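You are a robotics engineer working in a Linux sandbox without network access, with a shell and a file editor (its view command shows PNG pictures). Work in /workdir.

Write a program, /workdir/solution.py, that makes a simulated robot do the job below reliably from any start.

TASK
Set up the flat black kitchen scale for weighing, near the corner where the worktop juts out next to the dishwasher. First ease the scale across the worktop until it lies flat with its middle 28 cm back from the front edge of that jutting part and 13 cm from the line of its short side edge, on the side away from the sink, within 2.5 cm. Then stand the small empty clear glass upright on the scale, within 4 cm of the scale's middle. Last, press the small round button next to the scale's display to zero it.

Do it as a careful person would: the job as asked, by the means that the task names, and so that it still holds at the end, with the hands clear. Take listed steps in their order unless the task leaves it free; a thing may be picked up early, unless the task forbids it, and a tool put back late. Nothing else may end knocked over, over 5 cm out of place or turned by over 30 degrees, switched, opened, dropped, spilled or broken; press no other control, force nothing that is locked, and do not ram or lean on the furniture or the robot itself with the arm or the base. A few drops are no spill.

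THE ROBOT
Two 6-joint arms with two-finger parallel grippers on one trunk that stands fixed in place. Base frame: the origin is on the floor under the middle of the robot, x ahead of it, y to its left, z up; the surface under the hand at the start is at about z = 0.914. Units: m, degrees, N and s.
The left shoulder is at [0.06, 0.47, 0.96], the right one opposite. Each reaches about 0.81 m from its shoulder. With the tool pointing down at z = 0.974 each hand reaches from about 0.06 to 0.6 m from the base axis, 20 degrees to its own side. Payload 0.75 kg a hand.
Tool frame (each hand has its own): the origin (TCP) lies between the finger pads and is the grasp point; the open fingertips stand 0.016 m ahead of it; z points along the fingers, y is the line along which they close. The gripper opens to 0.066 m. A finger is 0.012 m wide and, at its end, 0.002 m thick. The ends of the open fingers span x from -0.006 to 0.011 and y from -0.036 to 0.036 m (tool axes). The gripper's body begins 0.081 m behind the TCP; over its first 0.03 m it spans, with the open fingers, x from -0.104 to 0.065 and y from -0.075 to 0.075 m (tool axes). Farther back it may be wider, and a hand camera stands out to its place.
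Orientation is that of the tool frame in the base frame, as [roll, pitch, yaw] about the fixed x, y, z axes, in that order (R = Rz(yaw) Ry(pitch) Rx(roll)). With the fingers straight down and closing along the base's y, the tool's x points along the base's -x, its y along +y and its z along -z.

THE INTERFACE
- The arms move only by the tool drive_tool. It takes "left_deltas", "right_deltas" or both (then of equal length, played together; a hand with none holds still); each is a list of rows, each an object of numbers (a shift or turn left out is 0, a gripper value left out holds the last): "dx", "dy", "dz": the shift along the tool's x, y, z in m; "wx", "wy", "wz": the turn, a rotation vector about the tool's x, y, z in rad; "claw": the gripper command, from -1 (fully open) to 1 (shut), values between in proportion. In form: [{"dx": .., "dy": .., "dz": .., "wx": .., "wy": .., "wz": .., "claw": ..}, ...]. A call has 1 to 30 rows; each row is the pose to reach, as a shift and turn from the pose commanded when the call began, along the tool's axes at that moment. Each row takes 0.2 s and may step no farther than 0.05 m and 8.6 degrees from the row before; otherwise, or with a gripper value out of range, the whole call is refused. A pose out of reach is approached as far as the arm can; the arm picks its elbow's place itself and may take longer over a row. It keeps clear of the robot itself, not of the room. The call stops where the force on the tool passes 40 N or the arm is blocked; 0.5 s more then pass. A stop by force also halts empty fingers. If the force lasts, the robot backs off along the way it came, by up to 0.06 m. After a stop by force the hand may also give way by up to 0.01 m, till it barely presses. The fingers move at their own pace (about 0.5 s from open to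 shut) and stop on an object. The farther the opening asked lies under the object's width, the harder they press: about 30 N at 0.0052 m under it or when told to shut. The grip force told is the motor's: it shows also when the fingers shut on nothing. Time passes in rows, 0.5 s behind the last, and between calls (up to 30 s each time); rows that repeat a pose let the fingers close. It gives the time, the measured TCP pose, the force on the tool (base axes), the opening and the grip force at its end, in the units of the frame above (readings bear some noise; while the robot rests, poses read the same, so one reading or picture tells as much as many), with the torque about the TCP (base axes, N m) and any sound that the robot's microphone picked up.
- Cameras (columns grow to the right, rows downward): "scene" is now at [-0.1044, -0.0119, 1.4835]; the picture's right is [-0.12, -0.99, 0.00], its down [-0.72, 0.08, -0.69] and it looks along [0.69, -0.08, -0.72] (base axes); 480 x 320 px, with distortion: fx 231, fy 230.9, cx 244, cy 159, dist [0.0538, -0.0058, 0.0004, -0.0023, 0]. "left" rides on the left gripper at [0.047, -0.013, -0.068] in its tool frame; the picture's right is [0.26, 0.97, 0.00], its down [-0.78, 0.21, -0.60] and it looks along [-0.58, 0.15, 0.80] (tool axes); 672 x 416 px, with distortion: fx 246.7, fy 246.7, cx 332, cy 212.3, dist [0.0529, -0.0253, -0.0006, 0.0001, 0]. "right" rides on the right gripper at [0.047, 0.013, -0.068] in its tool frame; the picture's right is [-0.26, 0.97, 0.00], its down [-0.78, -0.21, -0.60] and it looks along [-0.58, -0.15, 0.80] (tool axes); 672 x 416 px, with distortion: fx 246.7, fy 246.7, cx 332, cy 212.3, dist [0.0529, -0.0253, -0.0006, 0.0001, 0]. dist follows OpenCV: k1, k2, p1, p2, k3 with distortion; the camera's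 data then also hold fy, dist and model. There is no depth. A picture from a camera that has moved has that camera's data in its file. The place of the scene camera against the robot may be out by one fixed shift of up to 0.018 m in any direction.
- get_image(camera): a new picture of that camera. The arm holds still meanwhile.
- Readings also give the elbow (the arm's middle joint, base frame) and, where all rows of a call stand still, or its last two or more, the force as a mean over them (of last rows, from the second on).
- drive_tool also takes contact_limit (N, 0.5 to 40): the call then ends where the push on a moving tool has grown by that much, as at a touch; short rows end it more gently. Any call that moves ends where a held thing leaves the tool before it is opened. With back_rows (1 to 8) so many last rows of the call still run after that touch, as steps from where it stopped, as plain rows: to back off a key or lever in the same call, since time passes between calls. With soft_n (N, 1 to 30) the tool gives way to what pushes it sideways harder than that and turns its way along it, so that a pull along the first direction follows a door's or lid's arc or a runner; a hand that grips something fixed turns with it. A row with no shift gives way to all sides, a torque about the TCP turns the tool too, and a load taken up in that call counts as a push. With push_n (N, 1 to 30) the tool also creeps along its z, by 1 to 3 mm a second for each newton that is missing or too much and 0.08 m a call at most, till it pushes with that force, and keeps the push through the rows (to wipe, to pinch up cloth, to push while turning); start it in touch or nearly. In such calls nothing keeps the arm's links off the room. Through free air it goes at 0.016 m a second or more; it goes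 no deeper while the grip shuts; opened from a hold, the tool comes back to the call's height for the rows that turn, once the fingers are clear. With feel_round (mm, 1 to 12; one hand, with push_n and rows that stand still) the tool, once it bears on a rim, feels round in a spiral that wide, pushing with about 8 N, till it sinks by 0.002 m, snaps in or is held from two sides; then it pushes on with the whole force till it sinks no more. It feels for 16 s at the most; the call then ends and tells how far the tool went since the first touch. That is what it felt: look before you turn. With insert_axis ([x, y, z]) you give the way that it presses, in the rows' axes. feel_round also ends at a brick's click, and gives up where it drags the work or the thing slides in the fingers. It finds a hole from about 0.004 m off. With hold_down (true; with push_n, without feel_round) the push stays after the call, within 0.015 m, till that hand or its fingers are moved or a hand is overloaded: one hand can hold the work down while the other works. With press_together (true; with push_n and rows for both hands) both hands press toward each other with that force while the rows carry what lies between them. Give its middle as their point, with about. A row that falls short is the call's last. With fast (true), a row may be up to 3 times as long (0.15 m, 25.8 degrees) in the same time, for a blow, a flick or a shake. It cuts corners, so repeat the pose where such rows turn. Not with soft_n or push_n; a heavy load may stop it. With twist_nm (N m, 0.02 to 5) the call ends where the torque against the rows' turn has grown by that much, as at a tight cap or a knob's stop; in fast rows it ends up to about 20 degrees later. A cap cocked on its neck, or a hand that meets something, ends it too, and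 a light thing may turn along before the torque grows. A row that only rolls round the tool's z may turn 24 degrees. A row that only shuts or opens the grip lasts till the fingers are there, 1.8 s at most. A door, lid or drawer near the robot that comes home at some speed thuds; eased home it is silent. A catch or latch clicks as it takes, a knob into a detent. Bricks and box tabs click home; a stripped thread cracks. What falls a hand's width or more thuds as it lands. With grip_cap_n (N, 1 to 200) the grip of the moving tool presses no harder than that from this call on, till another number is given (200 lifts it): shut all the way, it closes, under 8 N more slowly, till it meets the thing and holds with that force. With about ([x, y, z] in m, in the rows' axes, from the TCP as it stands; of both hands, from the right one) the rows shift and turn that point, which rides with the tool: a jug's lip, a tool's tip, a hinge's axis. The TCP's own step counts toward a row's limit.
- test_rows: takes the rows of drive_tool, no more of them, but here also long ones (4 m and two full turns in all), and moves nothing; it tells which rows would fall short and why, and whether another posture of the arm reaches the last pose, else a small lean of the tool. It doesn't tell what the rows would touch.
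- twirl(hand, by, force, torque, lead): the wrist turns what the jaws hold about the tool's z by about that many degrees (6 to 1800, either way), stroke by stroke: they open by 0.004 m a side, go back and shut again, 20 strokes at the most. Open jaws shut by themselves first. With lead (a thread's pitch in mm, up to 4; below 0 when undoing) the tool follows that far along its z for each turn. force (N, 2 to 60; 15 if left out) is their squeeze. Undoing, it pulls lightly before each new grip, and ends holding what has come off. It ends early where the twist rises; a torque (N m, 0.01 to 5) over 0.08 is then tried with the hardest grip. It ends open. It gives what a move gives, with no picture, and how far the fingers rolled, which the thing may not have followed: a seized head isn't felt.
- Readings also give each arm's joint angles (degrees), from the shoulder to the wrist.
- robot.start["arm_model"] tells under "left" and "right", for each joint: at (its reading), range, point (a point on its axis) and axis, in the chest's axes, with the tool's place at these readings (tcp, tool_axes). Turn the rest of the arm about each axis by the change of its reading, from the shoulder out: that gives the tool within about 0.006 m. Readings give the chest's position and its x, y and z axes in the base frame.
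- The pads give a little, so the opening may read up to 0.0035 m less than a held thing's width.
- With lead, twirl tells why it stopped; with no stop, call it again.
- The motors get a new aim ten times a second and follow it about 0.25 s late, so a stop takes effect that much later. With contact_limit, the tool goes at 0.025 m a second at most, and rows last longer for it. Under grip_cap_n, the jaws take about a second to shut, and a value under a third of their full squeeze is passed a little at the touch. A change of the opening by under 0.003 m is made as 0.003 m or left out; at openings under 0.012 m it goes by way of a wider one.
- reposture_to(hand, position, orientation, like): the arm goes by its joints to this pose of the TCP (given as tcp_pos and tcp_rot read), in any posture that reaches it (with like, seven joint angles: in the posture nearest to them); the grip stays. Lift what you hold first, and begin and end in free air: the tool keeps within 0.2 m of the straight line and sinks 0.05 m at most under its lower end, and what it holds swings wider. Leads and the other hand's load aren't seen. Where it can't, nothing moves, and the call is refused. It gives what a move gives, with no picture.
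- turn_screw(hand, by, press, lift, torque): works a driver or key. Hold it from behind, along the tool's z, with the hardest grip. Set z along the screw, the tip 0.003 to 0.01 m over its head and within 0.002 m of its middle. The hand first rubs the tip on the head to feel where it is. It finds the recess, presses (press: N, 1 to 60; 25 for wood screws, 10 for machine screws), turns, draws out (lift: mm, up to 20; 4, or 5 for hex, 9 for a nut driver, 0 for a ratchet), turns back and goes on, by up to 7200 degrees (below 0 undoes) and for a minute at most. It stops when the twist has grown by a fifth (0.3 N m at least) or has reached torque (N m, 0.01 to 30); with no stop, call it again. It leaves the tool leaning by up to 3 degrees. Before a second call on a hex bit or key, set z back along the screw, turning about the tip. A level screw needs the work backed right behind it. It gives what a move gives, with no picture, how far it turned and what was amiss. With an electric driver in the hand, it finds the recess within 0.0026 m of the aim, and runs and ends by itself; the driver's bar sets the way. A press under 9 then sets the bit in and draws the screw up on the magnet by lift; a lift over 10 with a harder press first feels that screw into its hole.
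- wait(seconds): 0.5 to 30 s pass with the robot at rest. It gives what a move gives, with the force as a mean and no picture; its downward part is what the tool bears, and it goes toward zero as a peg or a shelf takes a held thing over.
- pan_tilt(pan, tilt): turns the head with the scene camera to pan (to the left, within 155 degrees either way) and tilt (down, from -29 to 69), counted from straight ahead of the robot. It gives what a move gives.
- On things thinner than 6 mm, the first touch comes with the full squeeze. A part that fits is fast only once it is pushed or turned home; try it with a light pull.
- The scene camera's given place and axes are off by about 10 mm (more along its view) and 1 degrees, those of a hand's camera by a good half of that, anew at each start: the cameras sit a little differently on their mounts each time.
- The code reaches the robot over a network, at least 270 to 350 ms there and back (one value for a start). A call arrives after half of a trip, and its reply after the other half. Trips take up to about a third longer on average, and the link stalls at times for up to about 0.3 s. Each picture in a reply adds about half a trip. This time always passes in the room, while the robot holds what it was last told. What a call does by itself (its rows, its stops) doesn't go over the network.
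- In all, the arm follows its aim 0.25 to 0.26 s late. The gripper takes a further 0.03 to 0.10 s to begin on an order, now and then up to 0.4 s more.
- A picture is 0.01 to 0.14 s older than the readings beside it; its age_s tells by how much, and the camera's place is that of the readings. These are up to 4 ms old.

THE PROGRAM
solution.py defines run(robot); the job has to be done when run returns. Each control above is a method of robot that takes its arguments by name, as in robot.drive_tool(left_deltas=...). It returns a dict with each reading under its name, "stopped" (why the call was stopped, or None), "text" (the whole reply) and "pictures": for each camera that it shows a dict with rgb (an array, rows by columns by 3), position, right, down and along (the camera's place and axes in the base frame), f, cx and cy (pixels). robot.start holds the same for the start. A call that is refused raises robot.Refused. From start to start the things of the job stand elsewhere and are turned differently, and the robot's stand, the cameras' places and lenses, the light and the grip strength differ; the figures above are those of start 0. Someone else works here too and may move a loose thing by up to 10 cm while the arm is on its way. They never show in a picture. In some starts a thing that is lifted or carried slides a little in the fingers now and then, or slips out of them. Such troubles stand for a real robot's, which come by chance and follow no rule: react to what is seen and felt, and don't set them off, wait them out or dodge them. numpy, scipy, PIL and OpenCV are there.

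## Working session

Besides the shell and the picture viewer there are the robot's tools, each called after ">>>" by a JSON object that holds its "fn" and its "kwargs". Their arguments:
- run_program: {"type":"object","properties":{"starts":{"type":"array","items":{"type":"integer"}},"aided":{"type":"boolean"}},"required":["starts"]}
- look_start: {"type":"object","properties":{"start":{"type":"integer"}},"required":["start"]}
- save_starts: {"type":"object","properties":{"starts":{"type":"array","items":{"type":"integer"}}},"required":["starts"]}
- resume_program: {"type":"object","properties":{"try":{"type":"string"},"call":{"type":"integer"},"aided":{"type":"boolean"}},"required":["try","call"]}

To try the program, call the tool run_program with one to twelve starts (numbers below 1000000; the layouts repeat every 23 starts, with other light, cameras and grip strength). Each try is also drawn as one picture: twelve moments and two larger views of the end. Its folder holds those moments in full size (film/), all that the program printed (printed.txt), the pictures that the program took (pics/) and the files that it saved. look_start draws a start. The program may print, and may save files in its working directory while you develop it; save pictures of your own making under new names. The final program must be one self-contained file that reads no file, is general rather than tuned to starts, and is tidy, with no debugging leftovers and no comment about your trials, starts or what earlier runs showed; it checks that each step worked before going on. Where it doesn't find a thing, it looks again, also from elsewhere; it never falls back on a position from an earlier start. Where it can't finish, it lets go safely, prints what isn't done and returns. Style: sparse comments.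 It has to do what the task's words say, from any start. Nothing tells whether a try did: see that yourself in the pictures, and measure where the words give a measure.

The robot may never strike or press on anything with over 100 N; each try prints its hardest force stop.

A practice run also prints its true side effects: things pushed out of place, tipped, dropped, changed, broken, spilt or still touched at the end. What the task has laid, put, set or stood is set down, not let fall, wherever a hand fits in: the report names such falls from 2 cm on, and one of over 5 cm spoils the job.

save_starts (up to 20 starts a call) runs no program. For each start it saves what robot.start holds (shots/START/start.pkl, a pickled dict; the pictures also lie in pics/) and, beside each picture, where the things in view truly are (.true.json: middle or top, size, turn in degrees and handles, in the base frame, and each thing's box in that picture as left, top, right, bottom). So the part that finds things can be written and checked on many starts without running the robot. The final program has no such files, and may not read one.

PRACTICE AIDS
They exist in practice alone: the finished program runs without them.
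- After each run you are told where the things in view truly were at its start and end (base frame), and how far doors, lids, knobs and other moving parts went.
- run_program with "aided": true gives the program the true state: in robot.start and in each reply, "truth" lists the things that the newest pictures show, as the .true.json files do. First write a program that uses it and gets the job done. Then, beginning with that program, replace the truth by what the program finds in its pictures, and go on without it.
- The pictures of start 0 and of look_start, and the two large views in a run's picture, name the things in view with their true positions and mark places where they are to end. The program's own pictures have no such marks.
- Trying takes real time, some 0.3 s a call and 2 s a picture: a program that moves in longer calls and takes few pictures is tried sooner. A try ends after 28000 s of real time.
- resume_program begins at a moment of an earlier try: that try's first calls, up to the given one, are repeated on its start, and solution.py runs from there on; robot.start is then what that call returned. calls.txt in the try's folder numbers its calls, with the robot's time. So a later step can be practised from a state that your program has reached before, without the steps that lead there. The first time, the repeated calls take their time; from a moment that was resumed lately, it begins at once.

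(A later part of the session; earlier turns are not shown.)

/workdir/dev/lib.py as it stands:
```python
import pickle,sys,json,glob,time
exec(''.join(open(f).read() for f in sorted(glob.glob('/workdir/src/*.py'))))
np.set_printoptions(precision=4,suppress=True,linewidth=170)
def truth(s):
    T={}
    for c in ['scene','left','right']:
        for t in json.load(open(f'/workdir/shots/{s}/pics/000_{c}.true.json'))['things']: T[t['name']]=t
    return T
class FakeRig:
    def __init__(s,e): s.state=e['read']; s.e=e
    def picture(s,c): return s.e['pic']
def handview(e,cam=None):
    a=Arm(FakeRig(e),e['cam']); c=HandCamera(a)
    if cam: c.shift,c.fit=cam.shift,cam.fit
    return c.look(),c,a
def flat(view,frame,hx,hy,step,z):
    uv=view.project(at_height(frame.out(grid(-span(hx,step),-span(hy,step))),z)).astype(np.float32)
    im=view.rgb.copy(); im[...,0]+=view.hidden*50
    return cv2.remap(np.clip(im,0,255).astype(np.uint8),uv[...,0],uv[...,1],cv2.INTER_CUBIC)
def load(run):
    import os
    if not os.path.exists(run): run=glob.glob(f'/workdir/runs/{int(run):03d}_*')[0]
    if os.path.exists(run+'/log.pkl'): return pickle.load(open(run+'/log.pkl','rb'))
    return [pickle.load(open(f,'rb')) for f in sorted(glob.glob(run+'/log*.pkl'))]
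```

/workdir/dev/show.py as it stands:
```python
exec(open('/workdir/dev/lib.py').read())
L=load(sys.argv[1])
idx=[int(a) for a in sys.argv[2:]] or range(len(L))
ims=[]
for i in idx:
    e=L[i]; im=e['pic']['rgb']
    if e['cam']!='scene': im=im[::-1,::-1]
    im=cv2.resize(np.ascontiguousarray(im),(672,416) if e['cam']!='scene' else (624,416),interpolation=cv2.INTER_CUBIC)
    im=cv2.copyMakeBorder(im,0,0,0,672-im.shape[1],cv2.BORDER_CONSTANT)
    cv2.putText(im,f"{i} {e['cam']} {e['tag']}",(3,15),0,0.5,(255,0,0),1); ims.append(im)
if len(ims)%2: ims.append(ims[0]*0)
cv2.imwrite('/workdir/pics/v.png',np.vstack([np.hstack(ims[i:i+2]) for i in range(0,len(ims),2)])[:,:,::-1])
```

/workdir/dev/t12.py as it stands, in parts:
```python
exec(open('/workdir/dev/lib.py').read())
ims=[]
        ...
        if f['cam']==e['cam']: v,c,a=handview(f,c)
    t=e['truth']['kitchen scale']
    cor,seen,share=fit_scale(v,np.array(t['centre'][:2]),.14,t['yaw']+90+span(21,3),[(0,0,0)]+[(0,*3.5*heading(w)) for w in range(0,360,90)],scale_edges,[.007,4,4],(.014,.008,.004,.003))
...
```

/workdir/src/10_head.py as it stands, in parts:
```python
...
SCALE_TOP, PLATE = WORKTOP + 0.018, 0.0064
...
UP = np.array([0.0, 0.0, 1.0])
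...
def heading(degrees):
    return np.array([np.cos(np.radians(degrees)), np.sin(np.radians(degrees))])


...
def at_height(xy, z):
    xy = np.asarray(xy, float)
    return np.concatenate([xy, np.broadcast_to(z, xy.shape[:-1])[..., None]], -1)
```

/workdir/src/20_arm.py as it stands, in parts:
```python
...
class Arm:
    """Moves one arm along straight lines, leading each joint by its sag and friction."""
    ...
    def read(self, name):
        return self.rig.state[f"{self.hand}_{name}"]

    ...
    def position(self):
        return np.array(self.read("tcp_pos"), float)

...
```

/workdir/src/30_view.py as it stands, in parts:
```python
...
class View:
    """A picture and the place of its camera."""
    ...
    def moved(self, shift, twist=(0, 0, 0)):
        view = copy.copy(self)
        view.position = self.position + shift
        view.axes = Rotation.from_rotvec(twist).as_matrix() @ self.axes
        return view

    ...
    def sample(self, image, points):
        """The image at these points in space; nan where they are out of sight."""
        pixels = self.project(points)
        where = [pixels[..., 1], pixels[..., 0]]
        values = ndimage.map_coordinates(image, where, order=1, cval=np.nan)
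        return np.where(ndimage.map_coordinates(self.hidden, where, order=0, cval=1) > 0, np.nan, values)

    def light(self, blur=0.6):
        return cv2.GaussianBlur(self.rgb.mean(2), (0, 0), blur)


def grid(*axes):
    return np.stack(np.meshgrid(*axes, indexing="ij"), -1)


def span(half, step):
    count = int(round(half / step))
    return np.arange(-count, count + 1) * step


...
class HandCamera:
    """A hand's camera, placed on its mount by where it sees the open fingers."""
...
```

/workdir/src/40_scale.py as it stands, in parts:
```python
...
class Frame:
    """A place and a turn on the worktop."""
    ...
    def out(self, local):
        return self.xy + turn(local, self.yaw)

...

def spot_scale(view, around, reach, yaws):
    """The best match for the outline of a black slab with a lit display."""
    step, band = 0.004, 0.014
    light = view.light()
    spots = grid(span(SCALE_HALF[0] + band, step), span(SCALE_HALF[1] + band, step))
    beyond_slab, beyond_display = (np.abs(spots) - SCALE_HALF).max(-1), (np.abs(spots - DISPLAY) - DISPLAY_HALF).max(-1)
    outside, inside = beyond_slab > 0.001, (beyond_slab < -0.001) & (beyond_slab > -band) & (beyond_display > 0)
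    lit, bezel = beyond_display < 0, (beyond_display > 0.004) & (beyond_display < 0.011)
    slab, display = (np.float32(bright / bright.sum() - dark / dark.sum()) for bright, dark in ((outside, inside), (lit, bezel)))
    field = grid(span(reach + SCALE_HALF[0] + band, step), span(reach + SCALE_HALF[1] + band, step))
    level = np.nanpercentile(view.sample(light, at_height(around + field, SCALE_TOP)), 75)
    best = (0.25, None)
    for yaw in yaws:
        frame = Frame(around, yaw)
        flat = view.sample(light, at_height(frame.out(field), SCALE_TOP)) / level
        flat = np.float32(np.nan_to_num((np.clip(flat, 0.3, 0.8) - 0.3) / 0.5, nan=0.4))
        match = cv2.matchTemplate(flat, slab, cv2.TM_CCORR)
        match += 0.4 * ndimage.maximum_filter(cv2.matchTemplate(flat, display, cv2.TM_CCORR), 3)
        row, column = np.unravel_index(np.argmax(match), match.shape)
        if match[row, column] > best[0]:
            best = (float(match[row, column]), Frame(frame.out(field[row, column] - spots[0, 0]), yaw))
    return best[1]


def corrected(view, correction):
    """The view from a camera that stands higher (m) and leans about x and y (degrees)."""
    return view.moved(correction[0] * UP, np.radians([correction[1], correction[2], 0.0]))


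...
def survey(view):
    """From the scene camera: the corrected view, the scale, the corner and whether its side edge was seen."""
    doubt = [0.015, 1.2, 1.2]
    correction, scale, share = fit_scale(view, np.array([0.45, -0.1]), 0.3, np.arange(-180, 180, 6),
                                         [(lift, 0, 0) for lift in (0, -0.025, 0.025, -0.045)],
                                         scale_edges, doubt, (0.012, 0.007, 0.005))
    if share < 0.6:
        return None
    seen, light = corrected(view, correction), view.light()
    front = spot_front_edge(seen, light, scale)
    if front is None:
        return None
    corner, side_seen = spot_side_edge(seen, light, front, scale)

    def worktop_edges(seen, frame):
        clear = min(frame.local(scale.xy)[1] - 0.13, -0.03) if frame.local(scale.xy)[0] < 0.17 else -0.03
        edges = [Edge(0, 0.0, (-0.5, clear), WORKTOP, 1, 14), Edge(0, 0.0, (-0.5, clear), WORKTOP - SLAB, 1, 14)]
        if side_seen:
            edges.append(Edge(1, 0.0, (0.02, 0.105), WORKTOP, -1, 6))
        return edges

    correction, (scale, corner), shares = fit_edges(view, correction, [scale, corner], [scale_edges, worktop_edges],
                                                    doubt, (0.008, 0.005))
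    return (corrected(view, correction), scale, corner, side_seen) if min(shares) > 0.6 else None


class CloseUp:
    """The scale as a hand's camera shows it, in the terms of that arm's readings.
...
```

```bash
cd /workdir && for s in 1 3 9; do echo == $s; grep -e mv -e TRUTH runs/018_start$s/dbg.txt | cut -c1-90; done
```

```text
== 1
[0]    TRUTH right scale[ 0.364 -0.066  0.923]y-90t0 glass[0.623 0.203 0.952]y11t0
[2] mv     t  17.5 [ 0.3137 -0.0623  1.0472] e [-4  1 -3] q [ 63  20  66 -12  89  61] F [ 
[3] mv     t  19.6 [ 0.3179 -0.0629  0.9656] e [ 0  0 -2] q [ 62  21  80 -12  73  64] F [2
[4] mv     t  28.4 [ 0.3211 -0.062   0.9719] e [3 1 0] q [ 62  21  78 -12  74  64] F [-2 -
[5] mv     t  31.4 [ 0.2293 -0.0397  0.9646] e [ 0 -1  1] q [ 74  19  83 -13  75  76] F [ 
[6] mv     t  38.7 [ 0.2477 -0.0366  0.9419] e [-4  2  0] q [ 72  22  84 -13  70  74] F [ 
[7] mv     t  40.9 [ 0.2747 -0.0438  0.9421] e [-4  5  0] q [ 68  22  84 -12  69  70] F [-
[8]    TRUTH right scale[ 0.391 -0.073  0.923]y-90t0 glass[0.623 0.203 0.952]y11t0
[8] mv     t  43.2 [ 0.305  -0.058   0.9419] e [-1  1  0] q [ 64  22  83 -12  69  66] F [-
[9]    TRUTH right scale[ 0.421 -0.086  0.923]y-90t0 glass[0.623 0.203 0.952]y11t0
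[9] mv     t  45.3 [ 0.3346 -0.0683  0.9412] e [1 1 0] q [ 60  23  82 -13  69  63] F [-12 
[10]    TRUTH right scale[ 0.451 -0.095  0.923]y-91t0 glass[0.623 0.203 0.952]y11t0
[10] mv     t  47.3 [ 0.3289 -0.0686  0.9714] e [2 0 0] q [ 61  21  79 -13  73  63] F [  0
[11]    TRUTH right scale[ 0.451 -0.096  0.923]y-91t0 glass[0.623 0.203 0.952]y11t0
== 3
[0]    TRUTH right scale[ 0.356 -0.153  0.923]y-90t0 glass[0.516 0.135 0.952]y-3t0
[2] mv     t  17.3 [ 0.3124 -0.1545  1.0508] e [-1 -2  1] q [56  6 85 -9 86 62] F [ -8 -13
[3] mv     t  19.7 [ 0.3136 -0.152   0.9676] e [1 0 0] q [56  9 97 -9 71 64] F [1 2 6] w 0
[4]    TRUTH right scale[ 0.374 -0.247  0.923]y-88t0 glass[0.516 0.135 0.952]y-3t0
[4] mv     t  29.6 [ 0.313  -0.1525  0.9645] e [ 0  0 -5] q [ 56  10  97 -10  72  65] F [-
[5] mv     t  32.9 [ 0.2251 -0.1323  0.9624] e [0 0 0] q [ 69   5 103 -11  71  78] F [ 7 1
[6] mv     t  41.1 [ 0.2473 -0.1282  0.9407] e [0 4 1] q [ 66   8 103 -10  67  75] F [ -6 
[7] mv     t  43.3 [ 0.273  -0.134   0.9416] e [-3  3  2] q [ 62   9 102 -10  66  72] F [-
[8]    TRUTH right scale[ 0.377 -0.248  0.923]y-89t0 glass[0.516 0.135 0.952]y-3t0
[8] mv     t  45.7 [ 0.303  -0.1417  0.9413] e [-2  1  1] q [ 58  11  99 -10  67  68] F [-
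[9]    TRUTH right scale[ 0.398 -0.265  0.923]y-94t0 glass[0.516 0.135 0.952]y-3t0
[9] mv     t  47.9 [ 0.3308 -0.1467  0.9404] e [-3  1  0] q [54 13 96 -9 67 63] F [-14  -9
[10]    TRUTH right scale[ 0.413 -0.28   0.923]y-99t0 glass[0.516 0.135 0.952]y-3t0
[10] mv     t  50.0 [ 0.325  -0.1477  0.9699] e [ 2 -1 -1] q [ 55  11  94 -10  72  64] F [
[11]    TRUTH right scale[ 0.414 -0.281  0.923]y-99t0 glass[0.516 0.135 0.952]y-3t0
== 9
[0]    TRUTH right scale[ 0.356 -0.169  0.923]y-90t0 glass[0.586 0.157 0.952]y5t0
[2] mv     t  17.3 [ 0.353  -0.2003  1.0511] e [-3  1  1] q [ 38   2  90   9  80 -54] F [-
[3] mv     t  19.4 [ 0.358  -0.2019  0.9666] e [ 2  0 -1] q [ 38   5 102  10  65 -56] F [1
[4] mv     t  29.4 [ 0.356  -0.2009  0.9647] e [ 0  1 -5] q [ 38   6 102   9  65 -56] F [ 
[5] mv     t  31.4 [ 0.3561 -0.2739  0.961 ] e [-1  1 -1] q [ 28  -2 112  11  64 -68] F [1
[6] mv     t  40.4 [ 0.3599 -0.2539  0.9422] e [ 3 -1  2] q [ 31   2 112  11  59 -65] F [-
[7]    TRUTH right scale[ 0.356 -0.164  0.923]y-90t0 glass[0.586 0.157 0.952]y5t0
[7] mv     t  42.5 [ 0.3562 -0.2289  0.9409] e [ 0 -2  1] q [ 34   4 110  11  60 -61] F [-
[8]    TRUTH right scale[ 0.354 -0.138  0.923]y-90t0 glass[0.586 0.157 0.952]y5t0
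[8] mv     t  44.7 [ 0.3557 -0.2024  0.9407] e [-1 -1  1] q [ 38   7 106  10  60 -58] F [-
[9]    TRUTH right scale[ 0.354 -0.112  0.923]y-90t0 glass[0.586 0.157 0.952]y5t0
[9] mv     t  46.8 [ 0.3564 -0.2088  0.972 ] e [1 2 1] q [ 37   4 103  10  65 -58] F [-2  
```

```bash
cd /workdir && python3 dev/show.py runs/018_start3 3 4 6 8 && cp pics/v.png pics/v1.png && python3 dev/show.py runs/018_start9 3 4 6 8 && cp pics/v.png pics/v2.png && python3 dev/show.py runs/018_start1 3 4 6 8
```

```text
(no output)
```

View /workdir/pics/v1.png

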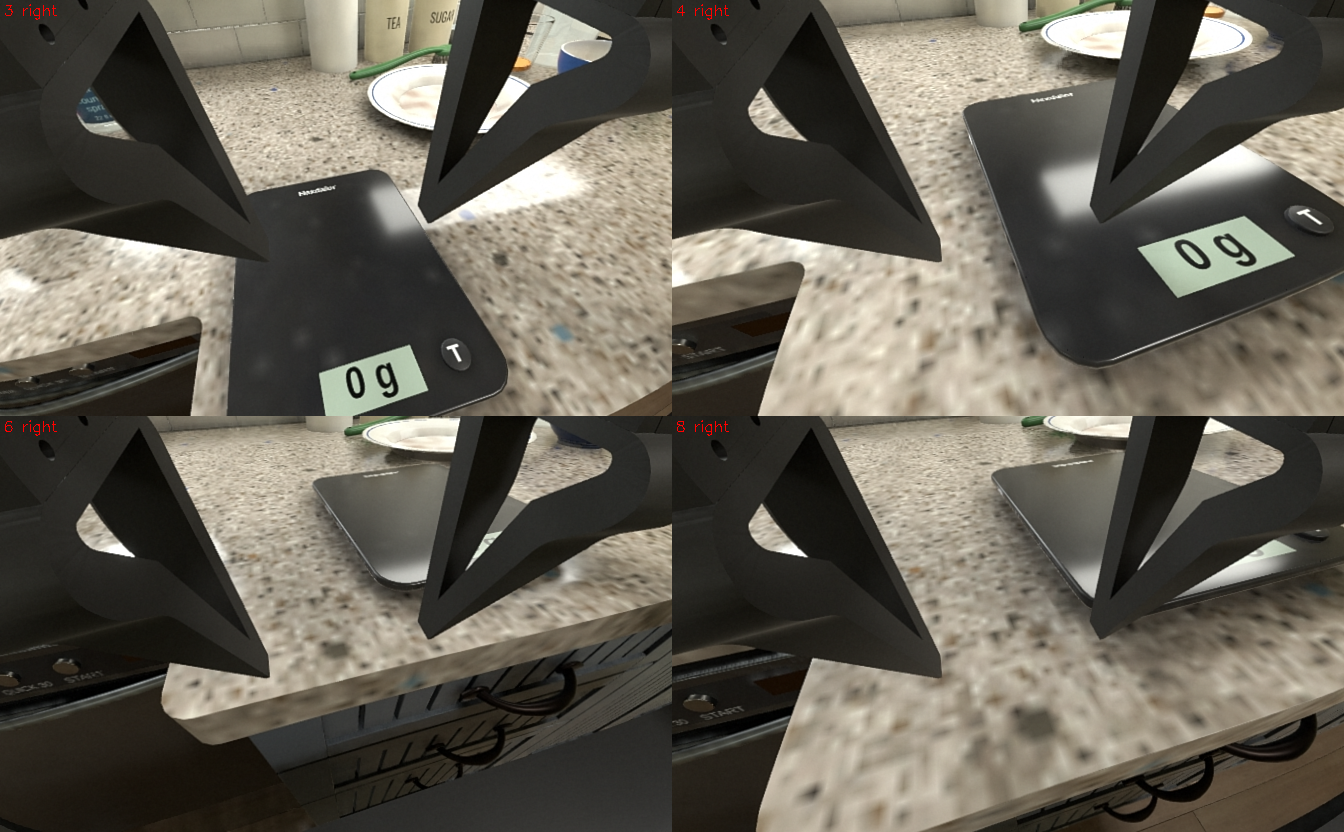

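View /workdir/pics/v2.png

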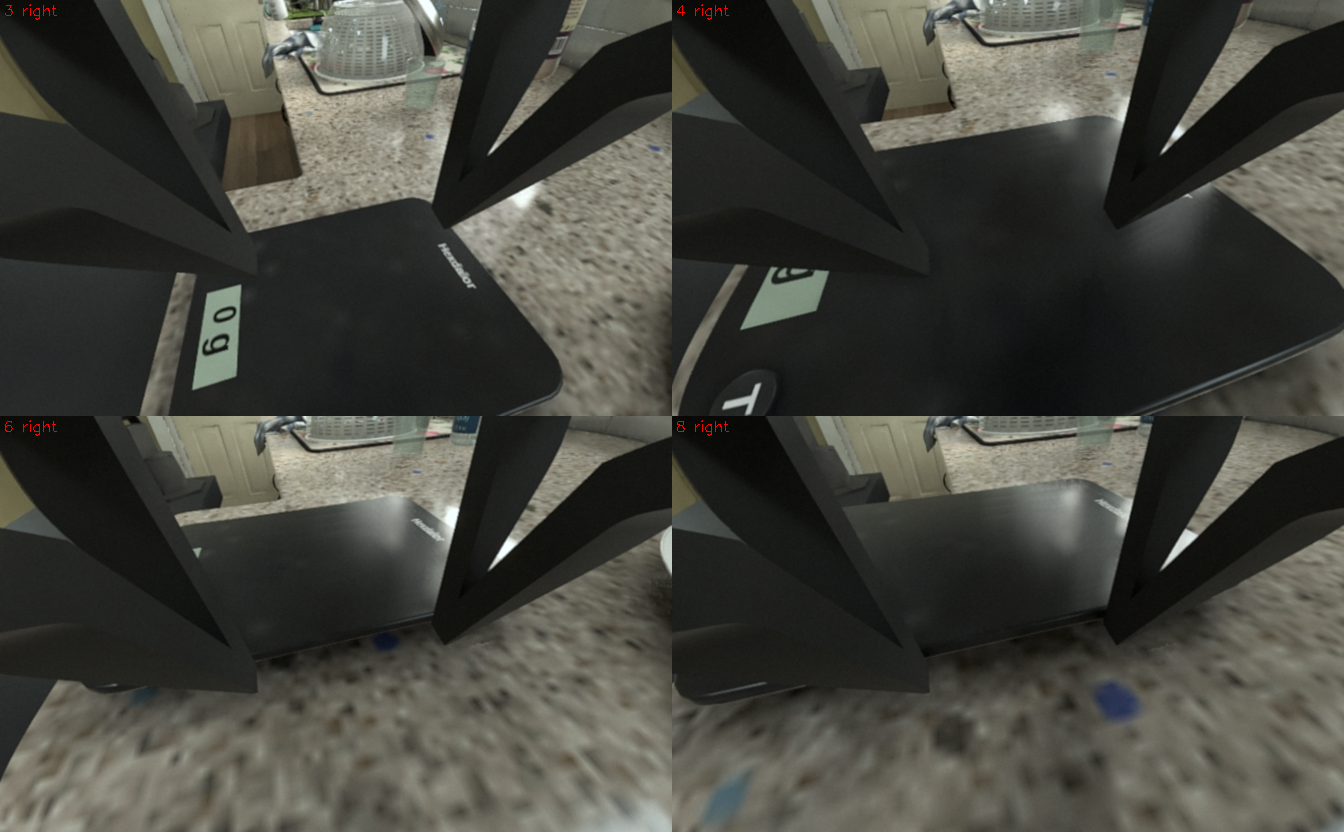

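```bash
cd /workdir && cat > dev/t15.py <<'E'
exec(open('/workdir/dev/lib.py').read())
def debug(*a): pass
rng=np.random.default_rng(0)
for run in sys.argv[1:]:
    L=load(run)
    _,cam,_=handview(L[0])
    sv=survey(View(L[1]['pic']))
    a=Arm(FakeRig(L[2]),L[2]['cam']); c=HandCamera(a)
    if L[2]['cam']=='right': c.shift,c.fit=cam.shift,cam.fit
    near=CloseUp(c,sv[1]); t0=np.array(L[2]['truth']['kitchen scale']['centre'][:2])
    print(run,near.scale.xy,near.scale.yaw,near.lift)
    for i in range(3,len(L)-1):
        e=L[i]; v,_,arm=handview(e,c)
        off=v.position-arm.position
        v=v.moved(near.lean@off-off+near.lift*UP,Rotation.from_matrix(near.lean).as_rotvec())
        tr=np.array(e['truth']['kitchen scale']['centre'][:2])-t0
        t=time.time(); out=[]
        for k in range(4):
            d=heading(rng.uniform(0,360))*0.07*(k>0)
            r=spot_scale(v,near.scale.xy+d,0.11,near.scale.yaw+span(12,4))
            out.append(None if r is None else ((r.xy-near.scale.xy-tr)*1000).round())
        print(i,round(arm.position[2],3),'true move',tr,'err',*out,round((time.time()-t)/4,2))
E
python3 dev/t15.py runs/018_start1 runs/018_start3 runs/018_start9
```

```text
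runs/018_start1 [ 0.3662 -0.0624] 0.48783994684993637 0.002445577619456518
3 1.047 true move [0. 0.] err [0. 0.] [-0.  2.] [-0.  1.] [2. 3.] 0.04
4 0.966 true move [0. 0.] err [4. 0.] [3. 3.] [2. 5.] [2. 3.] 0.04
5 0.972 true move [0. 0.] err [4. 0.] [ 4. -0.] [ 4. -0.] [2. 1.] 0.03
6 0.965 true move [0. 0.] err [8. 4.] [9. 2.] [6. 3.] [8. 2.] 0.04
7 0.942 true move [0. 0.] err [8. 4.] [-4.  3.] [7. 3.] [-2.  5.] 0.03
8 0.942 true move [ 0.027 -0.007] err [9. 3.] [7. 4.] [7. 2.] [-2.  4.] 0.03
9 0.942 true move [ 0.057 -0.02 ] err [-1.  0.] [-5.  4.] [9. 3.] [9. 4.] 0.03
10 0.941 true move [ 0.087 -0.029] err [-3.  2.] None [-10.  -3.] None 0.03
11 0.971 true move [ 0.087 -0.03 ] err [5. 3.] [4. 2.] None [-1. -0.] 0.04
runs/018_start3 [ 0.3614 -0.1521] 0.49849344700902076 0.00710899557656397
3 1.051 true move [0. 0.] err [ 4. -4.] [ 5. -5.] [ 4. -5.] [ 5. -5.] 0.05
4 0.968 true move [ 0.018 -0.094] err [ 0. 15.] None [ 0. 12.] None 0.05
5 0.964 true move [ 0.018 -0.094] err [ 1. -1.] [ 1. -7.] None [ 4. -1.] 0.04
6 0.962 true move [ 0.018 -0.094] err None [-67.  -4.] [-66.  -4.] None 0.05
7 0.941 true move [ 0.018 -0.094] err [-63.   6.] None [-72. 145.] [-72. 146.] 0.06
8 0.942 true move [ 0.021 -0.095] err [-10.   8.] [-9.  4.] None [-10.   9.] 0.04
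9 0.941 true move [ 0.042 -0.112] err [-8.  6.] None None [-7.  8.] 0.05
10 0.94 true move [ 0.057 -0.127] err [-4. 11.] [3. 2.] None [1. 2.] 0.05
11 0.97 true move [ 0.058 -0.128] err [7. 5.] [ 26. 270.] [-0. 16.] [2. 5.] 0.05Traceback (most recent call last):
  File "/workdir/dev/t15.py", line 13, in <module>
    e=L[i]; v,_,arm=handview(e,c)
                    ~~~~~~~~^^^^^
  File "<string>", line 13, in handview
  File "<string>", line 93, in __init__
KeyError: 'scene'
```

```bash
cd /workdir && sed -i "s/e=L\[i\]; v,_,arm/e=L[i]\n        if e['cam']=='scene': continue\n        v,_,arm/" dev/t15.py && python3 dev/t15.py runs/018_start9; cat dev/t8.py; cat dev/t12.py; python3 dev/show.py runs/017_start3 3 4 5 7
```

```text
runs/018_start9 [ 0.3562 -0.1632] 0.21044922789094522 0.0010285311556856858
3 1.051 true move [0. 0.] err [ 0. -4.] [-0. -3.] [-0. -2.] [-2. -2.] 0.06
4 0.967 true move [0. 0.] err [ 0. -4.] [-0. -5.] [-2. -3.] [-1. -5.] 0.07
5 0.965 true move [0. 0.] err [ 0. -4.] [ 0. -4.] [-0. -4.] [ 2. -3.] 0.08
6 0.961 true move [0. 0.] err None None None None 0.06
7 0.942 true move [0.    0.005] err None None None None 0.06
8 0.941 true move [-0.002  0.031] err None None None None 0.05
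9 0.941 true move [-0.002  0.057] err None None None None 0.05
10 0.972 true move [-0.002  0.057] err None None None None 0.05
exec(open('/workdir/dev/lib.py').read())
import os
np.set_printoptions(precision=3)
_fe=fit_edges; SH=[]
def fit_edges(*a):
    o=_fe(*a); SH.append(np.round(o[2],2)); return o
def check(name,pic,T):
    SH.clear(); t0=time.time(); r=survey(View(pic))
    b=np.array(T['near end of the bench']['top'][:2]); sc=np.array(T['kitchen scale']['centre'][:2]); err=b+[-.155,-.075]-sc
    if r is None: print(name,'NONE',*SH); return
    v,s,c,seen=r; e=np.array([GOAL_BACK,-GOAL_SIDE])-c.local(s.xy)
    print(name,'rel',np.round((e-err)*1000),'abs',np.round((s.xy-sc)*1000),'' if seen else 'hidden',*SH,round(time.time()-t0,1))
if sys.argv[1]=='shots':
    for s in range(23): check(s,pickle.load(open(f'shots/{s}/start.pkl','rb'))['pictures']['scene'],truth(s))
else:
  for r in sys.argv[1:]:
    for i,e in enumerate(load(r)):
        if e['cam']=='scene': check(f'{r} {i}',e['pic'],e['truth'])
exec(open('/workdir/dev/lib.py').read())
ims=[]
for arg in sys.argv[1:]:
    run,i=arg.split(':'); i=int(i); L=load(run); c=None; e=L[i]
    for f in L[:i+1]:
        if f['cam']==e['cam']: v,c,a=handview(f,c)
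    t=e['truth']['kitchen scale']
    cor,seen,share=fit_scale(v,np.array(t['centre'][:2]),.14,t['yaw']+90+span(21,3),[(0,0,0)]+[(0,*3.5*heading(w)) for w in range(0,360,90)],scale_edges,[.007,4,4],(.014,.008,.004,.003))
    print(cor,seen.xy,seen.yaw,share); w=corrected(v,cor)
    K=4; im=cv2.resize(np.uint8(255*(v.rgb/255)**.6),None,fx=K,fy=K,interpolation=cv2.INTER_CUBIC)
    for ed in scale_edges(w,seen):
        p=w.project(at_height(seen.out(ed.spots(np.linspace(*ed.stretch,9),0)),ed.z))*K+1.5
        cv2.polylines(im,[np.int32(p)],False,(255,0,0),1)
        for q in ed.trace(w,v.light(),seen,.003)*K+1.5: cv2.circle(im,tuple(np.int32(q)),2,(0,255,0),-1)
    u=np.int32(w.project(at_height(seen.xy,SCALE_TOP))*K); y=max(u[1]-350,0)
    ims.append(im[y:y+640,u[0]-400:u[0]+400][::-1,::-1])
cv2.imwrite('pics/v.png',np.hstack(ims)[...,::-1])
```

View /workdir/pics/v.png

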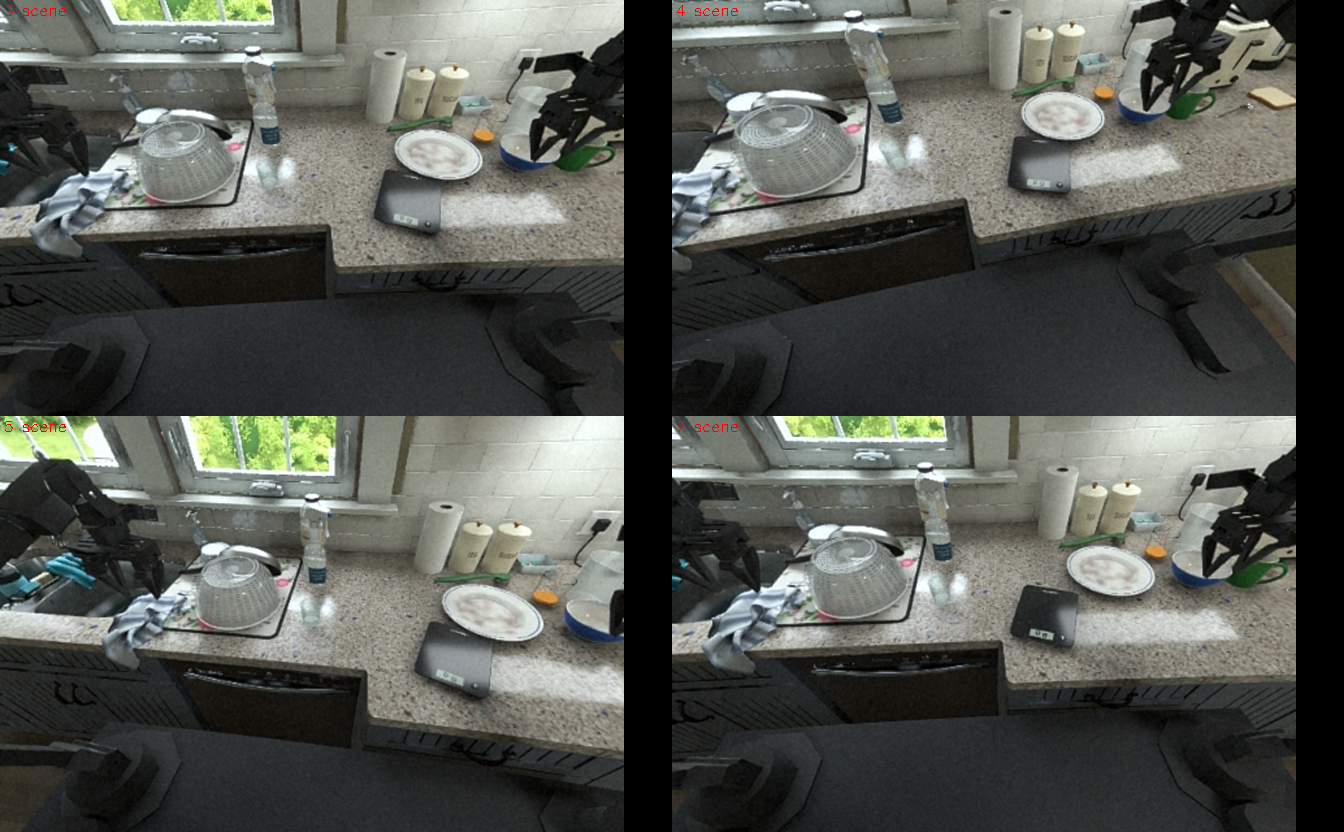

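```bash
cd /workdir && python3 dev/t8.py runs/017_start3 runs/018_start3; python3 - <<'E'
exec(open('/workdir/dev/lib.py').read())
L=load('runs/017_start3'); ims=[]
for i in (3,4,5):
    v=View(L[i]['pic']); t=L[i]['truth']['kitchen scale']
    for lift in (0,-.025):
        r=spot_scale(corrected(v,(lift,0,0)),np.array([.45,-.1]),.3,np.arange(-180,180,6)); print(i,lift,r and (r.xy,r.yaw))
    ims.append(flat(v,Frame(t['centre'][:2],0),.2,.2,.001,SCALE_TOP))
cv2.imwrite('pics/v.png',np.hstack(ims)[...,::-1])
E
```

```text
runs/017_start3 1 rel [1. 0.] abs [-15.  -9.]  [0.91] [0.91 0.88] 2.2
runs/017_start3 3 NONE [0.52] [0.52] [0.55] [0.52]
runs/017_start3 4 NONE [0.48] [0.55] [0.48] [0.61] [0.55 0.94]
runs/017_start3 5 rel [1. 0.] abs [-19. -13.]  [0.52] [0.61] [0.52] [0.61] [0.61 0.88] 7.5
runs/017_start3 7 rel [ 2. -0.] abs [-16. -14.]  [0.95] [0.95 0.91] 2.0
runs/017_start3 9 rel [1. 1.] abs [-16. -13.]  [0.91] [0.91 0.94] 2.3
runs/017_start3 29 rel [2. 1.] abs [-22. -14.]  [0.82] [0.75 0.91] 2.6
runs/017_start3 34 rel [2. 1.] abs [-19. -16.]  [0.84] [0.8  0.94] 2.2
runs/018_start3 1 rel [1. 0.] abs [-16. -10.]  [0.93] [0.93 0.85] 2.3
runs/018_start3 12 NONE [0.25] [0.5] [0.48] [0.5]
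runs/018_start3 13 rel [21. -5.] abs [-62.  -6.]  [0.48] [0.55] [0.45] [0.61] [0.61 0.91] 6.8
3 0 (array([ 0.4236, -0.2849]), -18.0)
3 -0.025 (array([ 0.4046, -0.2787]), -18.0)
4 0 (array([ 0.421 , -0.2798]), -18.0)
4 -0.025 (array([ 0.402 , -0.2737]), -18.0)
5 0 (array([ 0.4236, -0.2849]), -18.0)
5 -0.025 (array([ 0.4084, -0.2799]), -18.0)
```

View /workdir/pics/v.png

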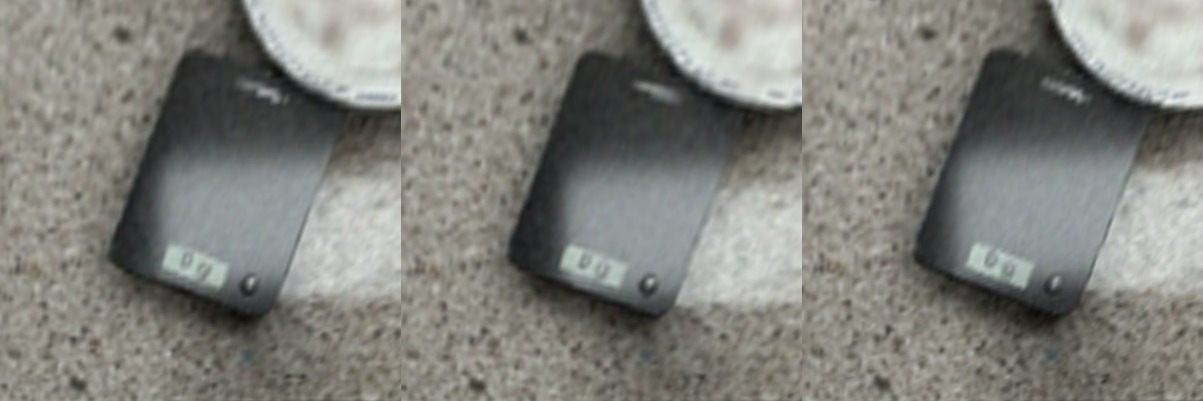

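```bash
cd /workdir && python3 - <<'E'
def sub(f,a,b):
    s=open(f).read(); assert s.count(a)==1,(f,a,s.count(a)); open(f,'w').write(s.replace(a,b))
S='src/40_scale.py'
sub(S,"def spot_scale(view, around, reach, yaws):","def spot_scale(view, around, reach, yaws, least=0.25):")
sub(S,"    best = (0.25, None)\n    for yaw in yaws:\n        frame = Frame(around, yaw)\n        flat","    best = (least, None)\n    for yaw in yaws:\n        frame = Frame(around, yaw)\n        flat")
sub(S,"    if share < 0.6:\n","    if share < 0.45:\n")
sub(S,"if min(shares) > 0.6 else None","if shares[0] > 0.45 and shares[1] > 0.6 else None")
E
sed -i 's/near.scale.yaw+span(12,4))/near.scale.yaw+span(12,4),0.0)/' dev/t15.py; python3 dev/t15.py runs/018_start1 runs/018_start3 runs/018_start9;  python3 dev/t8.py runs/017_start3 runs/018_start3
```

```text
runs/018_start1 [ 0.3662 -0.0624] 0.48783994684993637 0.002445577619456518
3 1.047 true move [0. 0.] err [0. 0.] [-0.  2.] [-0.  1.] [2. 3.] 0.04
4 0.966 true move [0. 0.] err [4. 0.] [3. 3.] [2. 5.] [2. 3.] 0.04
5 0.972 true move [0. 0.] err [4. 0.] [ 4. -0.] [ 4. -0.] [2. 1.] 0.04
6 0.965 true move [0. 0.] err [8. 4.] [9. 2.] [6. 3.] [8. 2.] 0.05
7 0.942 true move [0. 0.] err [8. 4.] [-4.  3.] [7. 3.] [-2.  5.] 0.04
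8 0.942 true move [ 0.027 -0.007] err [9. 3.] [7. 4.] [7. 2.] [-2.  4.] 0.04
9 0.942 true move [ 0.057 -0.02 ] err [-1.  0.] [-5.  4.] [9. 3.] [9. 4.] 0.04
10 0.941 true move [ 0.087 -0.029] err [-3.  2.] [-57.  68.] [-10.  -3.] [-54.  73.] 0.04
11 0.971 true move [ 0.087 -0.03 ] err [5. 3.] [4. 2.] [-69.  46.] [-1. -0.] 0.04
runs/018_start3 [ 0.3614 -0.1521] 0.49849344700902076 0.00710899557656397
3 1.051 true move [0. 0.] err [ 4. -4.] [ 5. -5.] [ 4. -5.] [ 5. -5.] 0.06
4 0.968 true move [ 0.018 -0.094] err [ 0. 15.] [ 23. 147.] [ 0. 12.] [ 21. 146.] 0.06
5 0.964 true move [ 0.018 -0.094] err [ 1. -1.] [ 1. -7.] [ 59. 230.] [ 4. -1.] 0.05
6 0.962 true move [ 0.018 -0.094] err [-68.  -2.] [-67.  -4.] [-66.  -4.] [-22. 251.] 0.05
7 0.941 true move [ 0.018 -0.094] err [-63.   6.] [-60.  10.] [-72. 145.] [-72. 146.] 0.06
8 0.942 true move [ 0.021 -0.095] err [-10.   8.] [-9.  4.] [-64.  48.] [-10.   9.] 0.06
9 0.941 true move [ 0.042 -0.112] err [-8.  6.] [  5. 255.] [-10.  33.] [-7.  8.] 0.05
10 0.94 true move [ 0.057 -0.127] err [-4. 11.] [3. 2.] [ 15. 262.] [1. 2.] 0.04
11 0.97 true move [ 0.058 -0.128] err [7. 5.] [ 26. 270.] [-0. 16.] [2. 5.] 0.04
runs/018_start9 [ 0.3562 -0.1632] 0.21044922789094522 0.0010285311556856858
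3 1.051 true move [0. 0.] err [ 0. -4.] [-1. -4.] [-2. -4.] [-2. -4.] 0.04
4 0.967 true move [0. 0.] err [ 0. -4.] [-2. -3.] [-2. -2.] [ 0. -2.] 0.04
5 0.965 true move [0. 0.] err [ 0. -4.] [ 2. -3.] [-1. -5.] [-1. -4.] 0.04
6 0.961 true move [0. 0.] err [-64.  -5.] [-64.  -6.] [-62.  -7.] [ 18. -23.] 0.04
7 0.942 true move [0.    0.005] err [-72.  -1.] [-77.  -3.] [ 28. -21.] [ 28. -21.] 0.04
8 0.941 true move [-0.002  0.031] err [-78. -22.] [ 30. -18.] [ 26. -19.] [ 25. -20.] 0.05
9 0.941 true move [-0.002  0.057] err [-78. -25.] [ 27. -19.] [ 28. -17.] [-82. -28.] 0.05
10 0.972 true move [-0.002  0.057] err [ 24. -13.] [63. -9.] [65. -8.] [64. -5.] 0.04
runs/017_start3 1 rel [1. 0.] abs [-15.  -9.]  [0.91] [0.91 0.88] 2.1
runs/017_start3 3 rel [ 9. -4.] abs [-32.  -4.]  [0.52] [0.52] [0.55] [0.52] [0.52 0.94] 6.2
runs/017_start3 4 rel [11. -5.] abs [-38.   0.]  [0.48] [0.55] [0.48] [0.61] [0.55 0.94] 7.5
runs/017_start3 5 rel [1. 0.] abs [-19. -13.]  [0.52] [0.61] [0.52] [0.61] [0.61 0.88] 7.7
runs/017_start3 7 rel [ 2. -0.] abs [-16. -14.]  [0.95] [0.95 0.91] 2.3
runs/017_start3 9 rel [1. 1.] abs [-16. -13.]  [0.91] [0.91 0.94] 2.1
runs/017_start3 29 rel [2. 1.] abs [-22. -14.]  [0.82] [0.75 0.91] 1.6
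runs/017_start3 34 rel [2. 1.] abs [-19. -16.]  [0.84] [0.8  0.94] 1.6
runs/018_start3 1 rel [1. 0.] abs [-16. -10.]  [0.93] [0.93 0.85] 2.0
runs/018_start3 12 rel [22. -5.] abs [-53.  -2.]  [0.25] [0.5] [0.48] [0.5] [0.52 0.91] 8.9
runs/018_start3 13 rel [21. -5.] abs [-62.  -6.]  [0.48] [0.55] [0.45] [0.61] [0.61 0.91] 7.4
```

```bash
cd /workdir && cat > dev/t16.py <<'E'
exec(open('/workdir/dev/lib.py').read())
def debug(*a): pass
rows=[]
for run in sys.argv[1:]:
    L=load(run)
    _,cam,_=handview(L[0])
    sv=survey(View(L[1]['pic']))
    a=Arm(FakeRig(L[2]),L[2]['cam']); c=HandCamera(a)
    if L[2]['cam']=='right': c.shift,c.fit=cam.shift,cam.fit
    near=CloseUp(c,sv[1]); t0=np.array(L[2]['truth']['kitchen scale']['centre'][:2])
    row=[];row2=[]
    for i in (4,6,7):
        e=L[i]; v,_,arm=handview(e,c)
        off=v.position-arm.position
        v=v.moved(near.lean@off-off+near.lift*UP,Rotation.from_matrix(near.lean).as_rotvec())
        im=flat(v,near.scale,.2,.2,.002,SCALE_TOP)
        cv2.rectangle(im,(100-42,100-55),(100+42,100+55),(255,255,0),1)
        g=np.log(v.light(1.2)+15); en=cv2.GaussianBlur(np.abs(g-cv2.GaussianBlur(g,(0,0),5)),(0,0),3)
        f=v.sample(en,at_height(near.scale.out(grid(-span(.2,.002),-span(.2,.002))),SCALE_TOP))
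        f=np.uint8(np.nan_to_num(np.clip(f/0.05,0,1),nan=.5)*255); f=np.dstack([f]*3)
        cv2.rectangle(f,(100-42,100-55),(100+42,100+55),(255,0,0),1)
        row+=[im,f]
    rows.append(np.hstack(row))
cv2.imwrite('pics/v.png',np.vstack(rows)[...,::-1])
E
python3 dev/t16.py runs/018_start1 runs/018_start3 runs/018_start9
```

```text
(no output)
```

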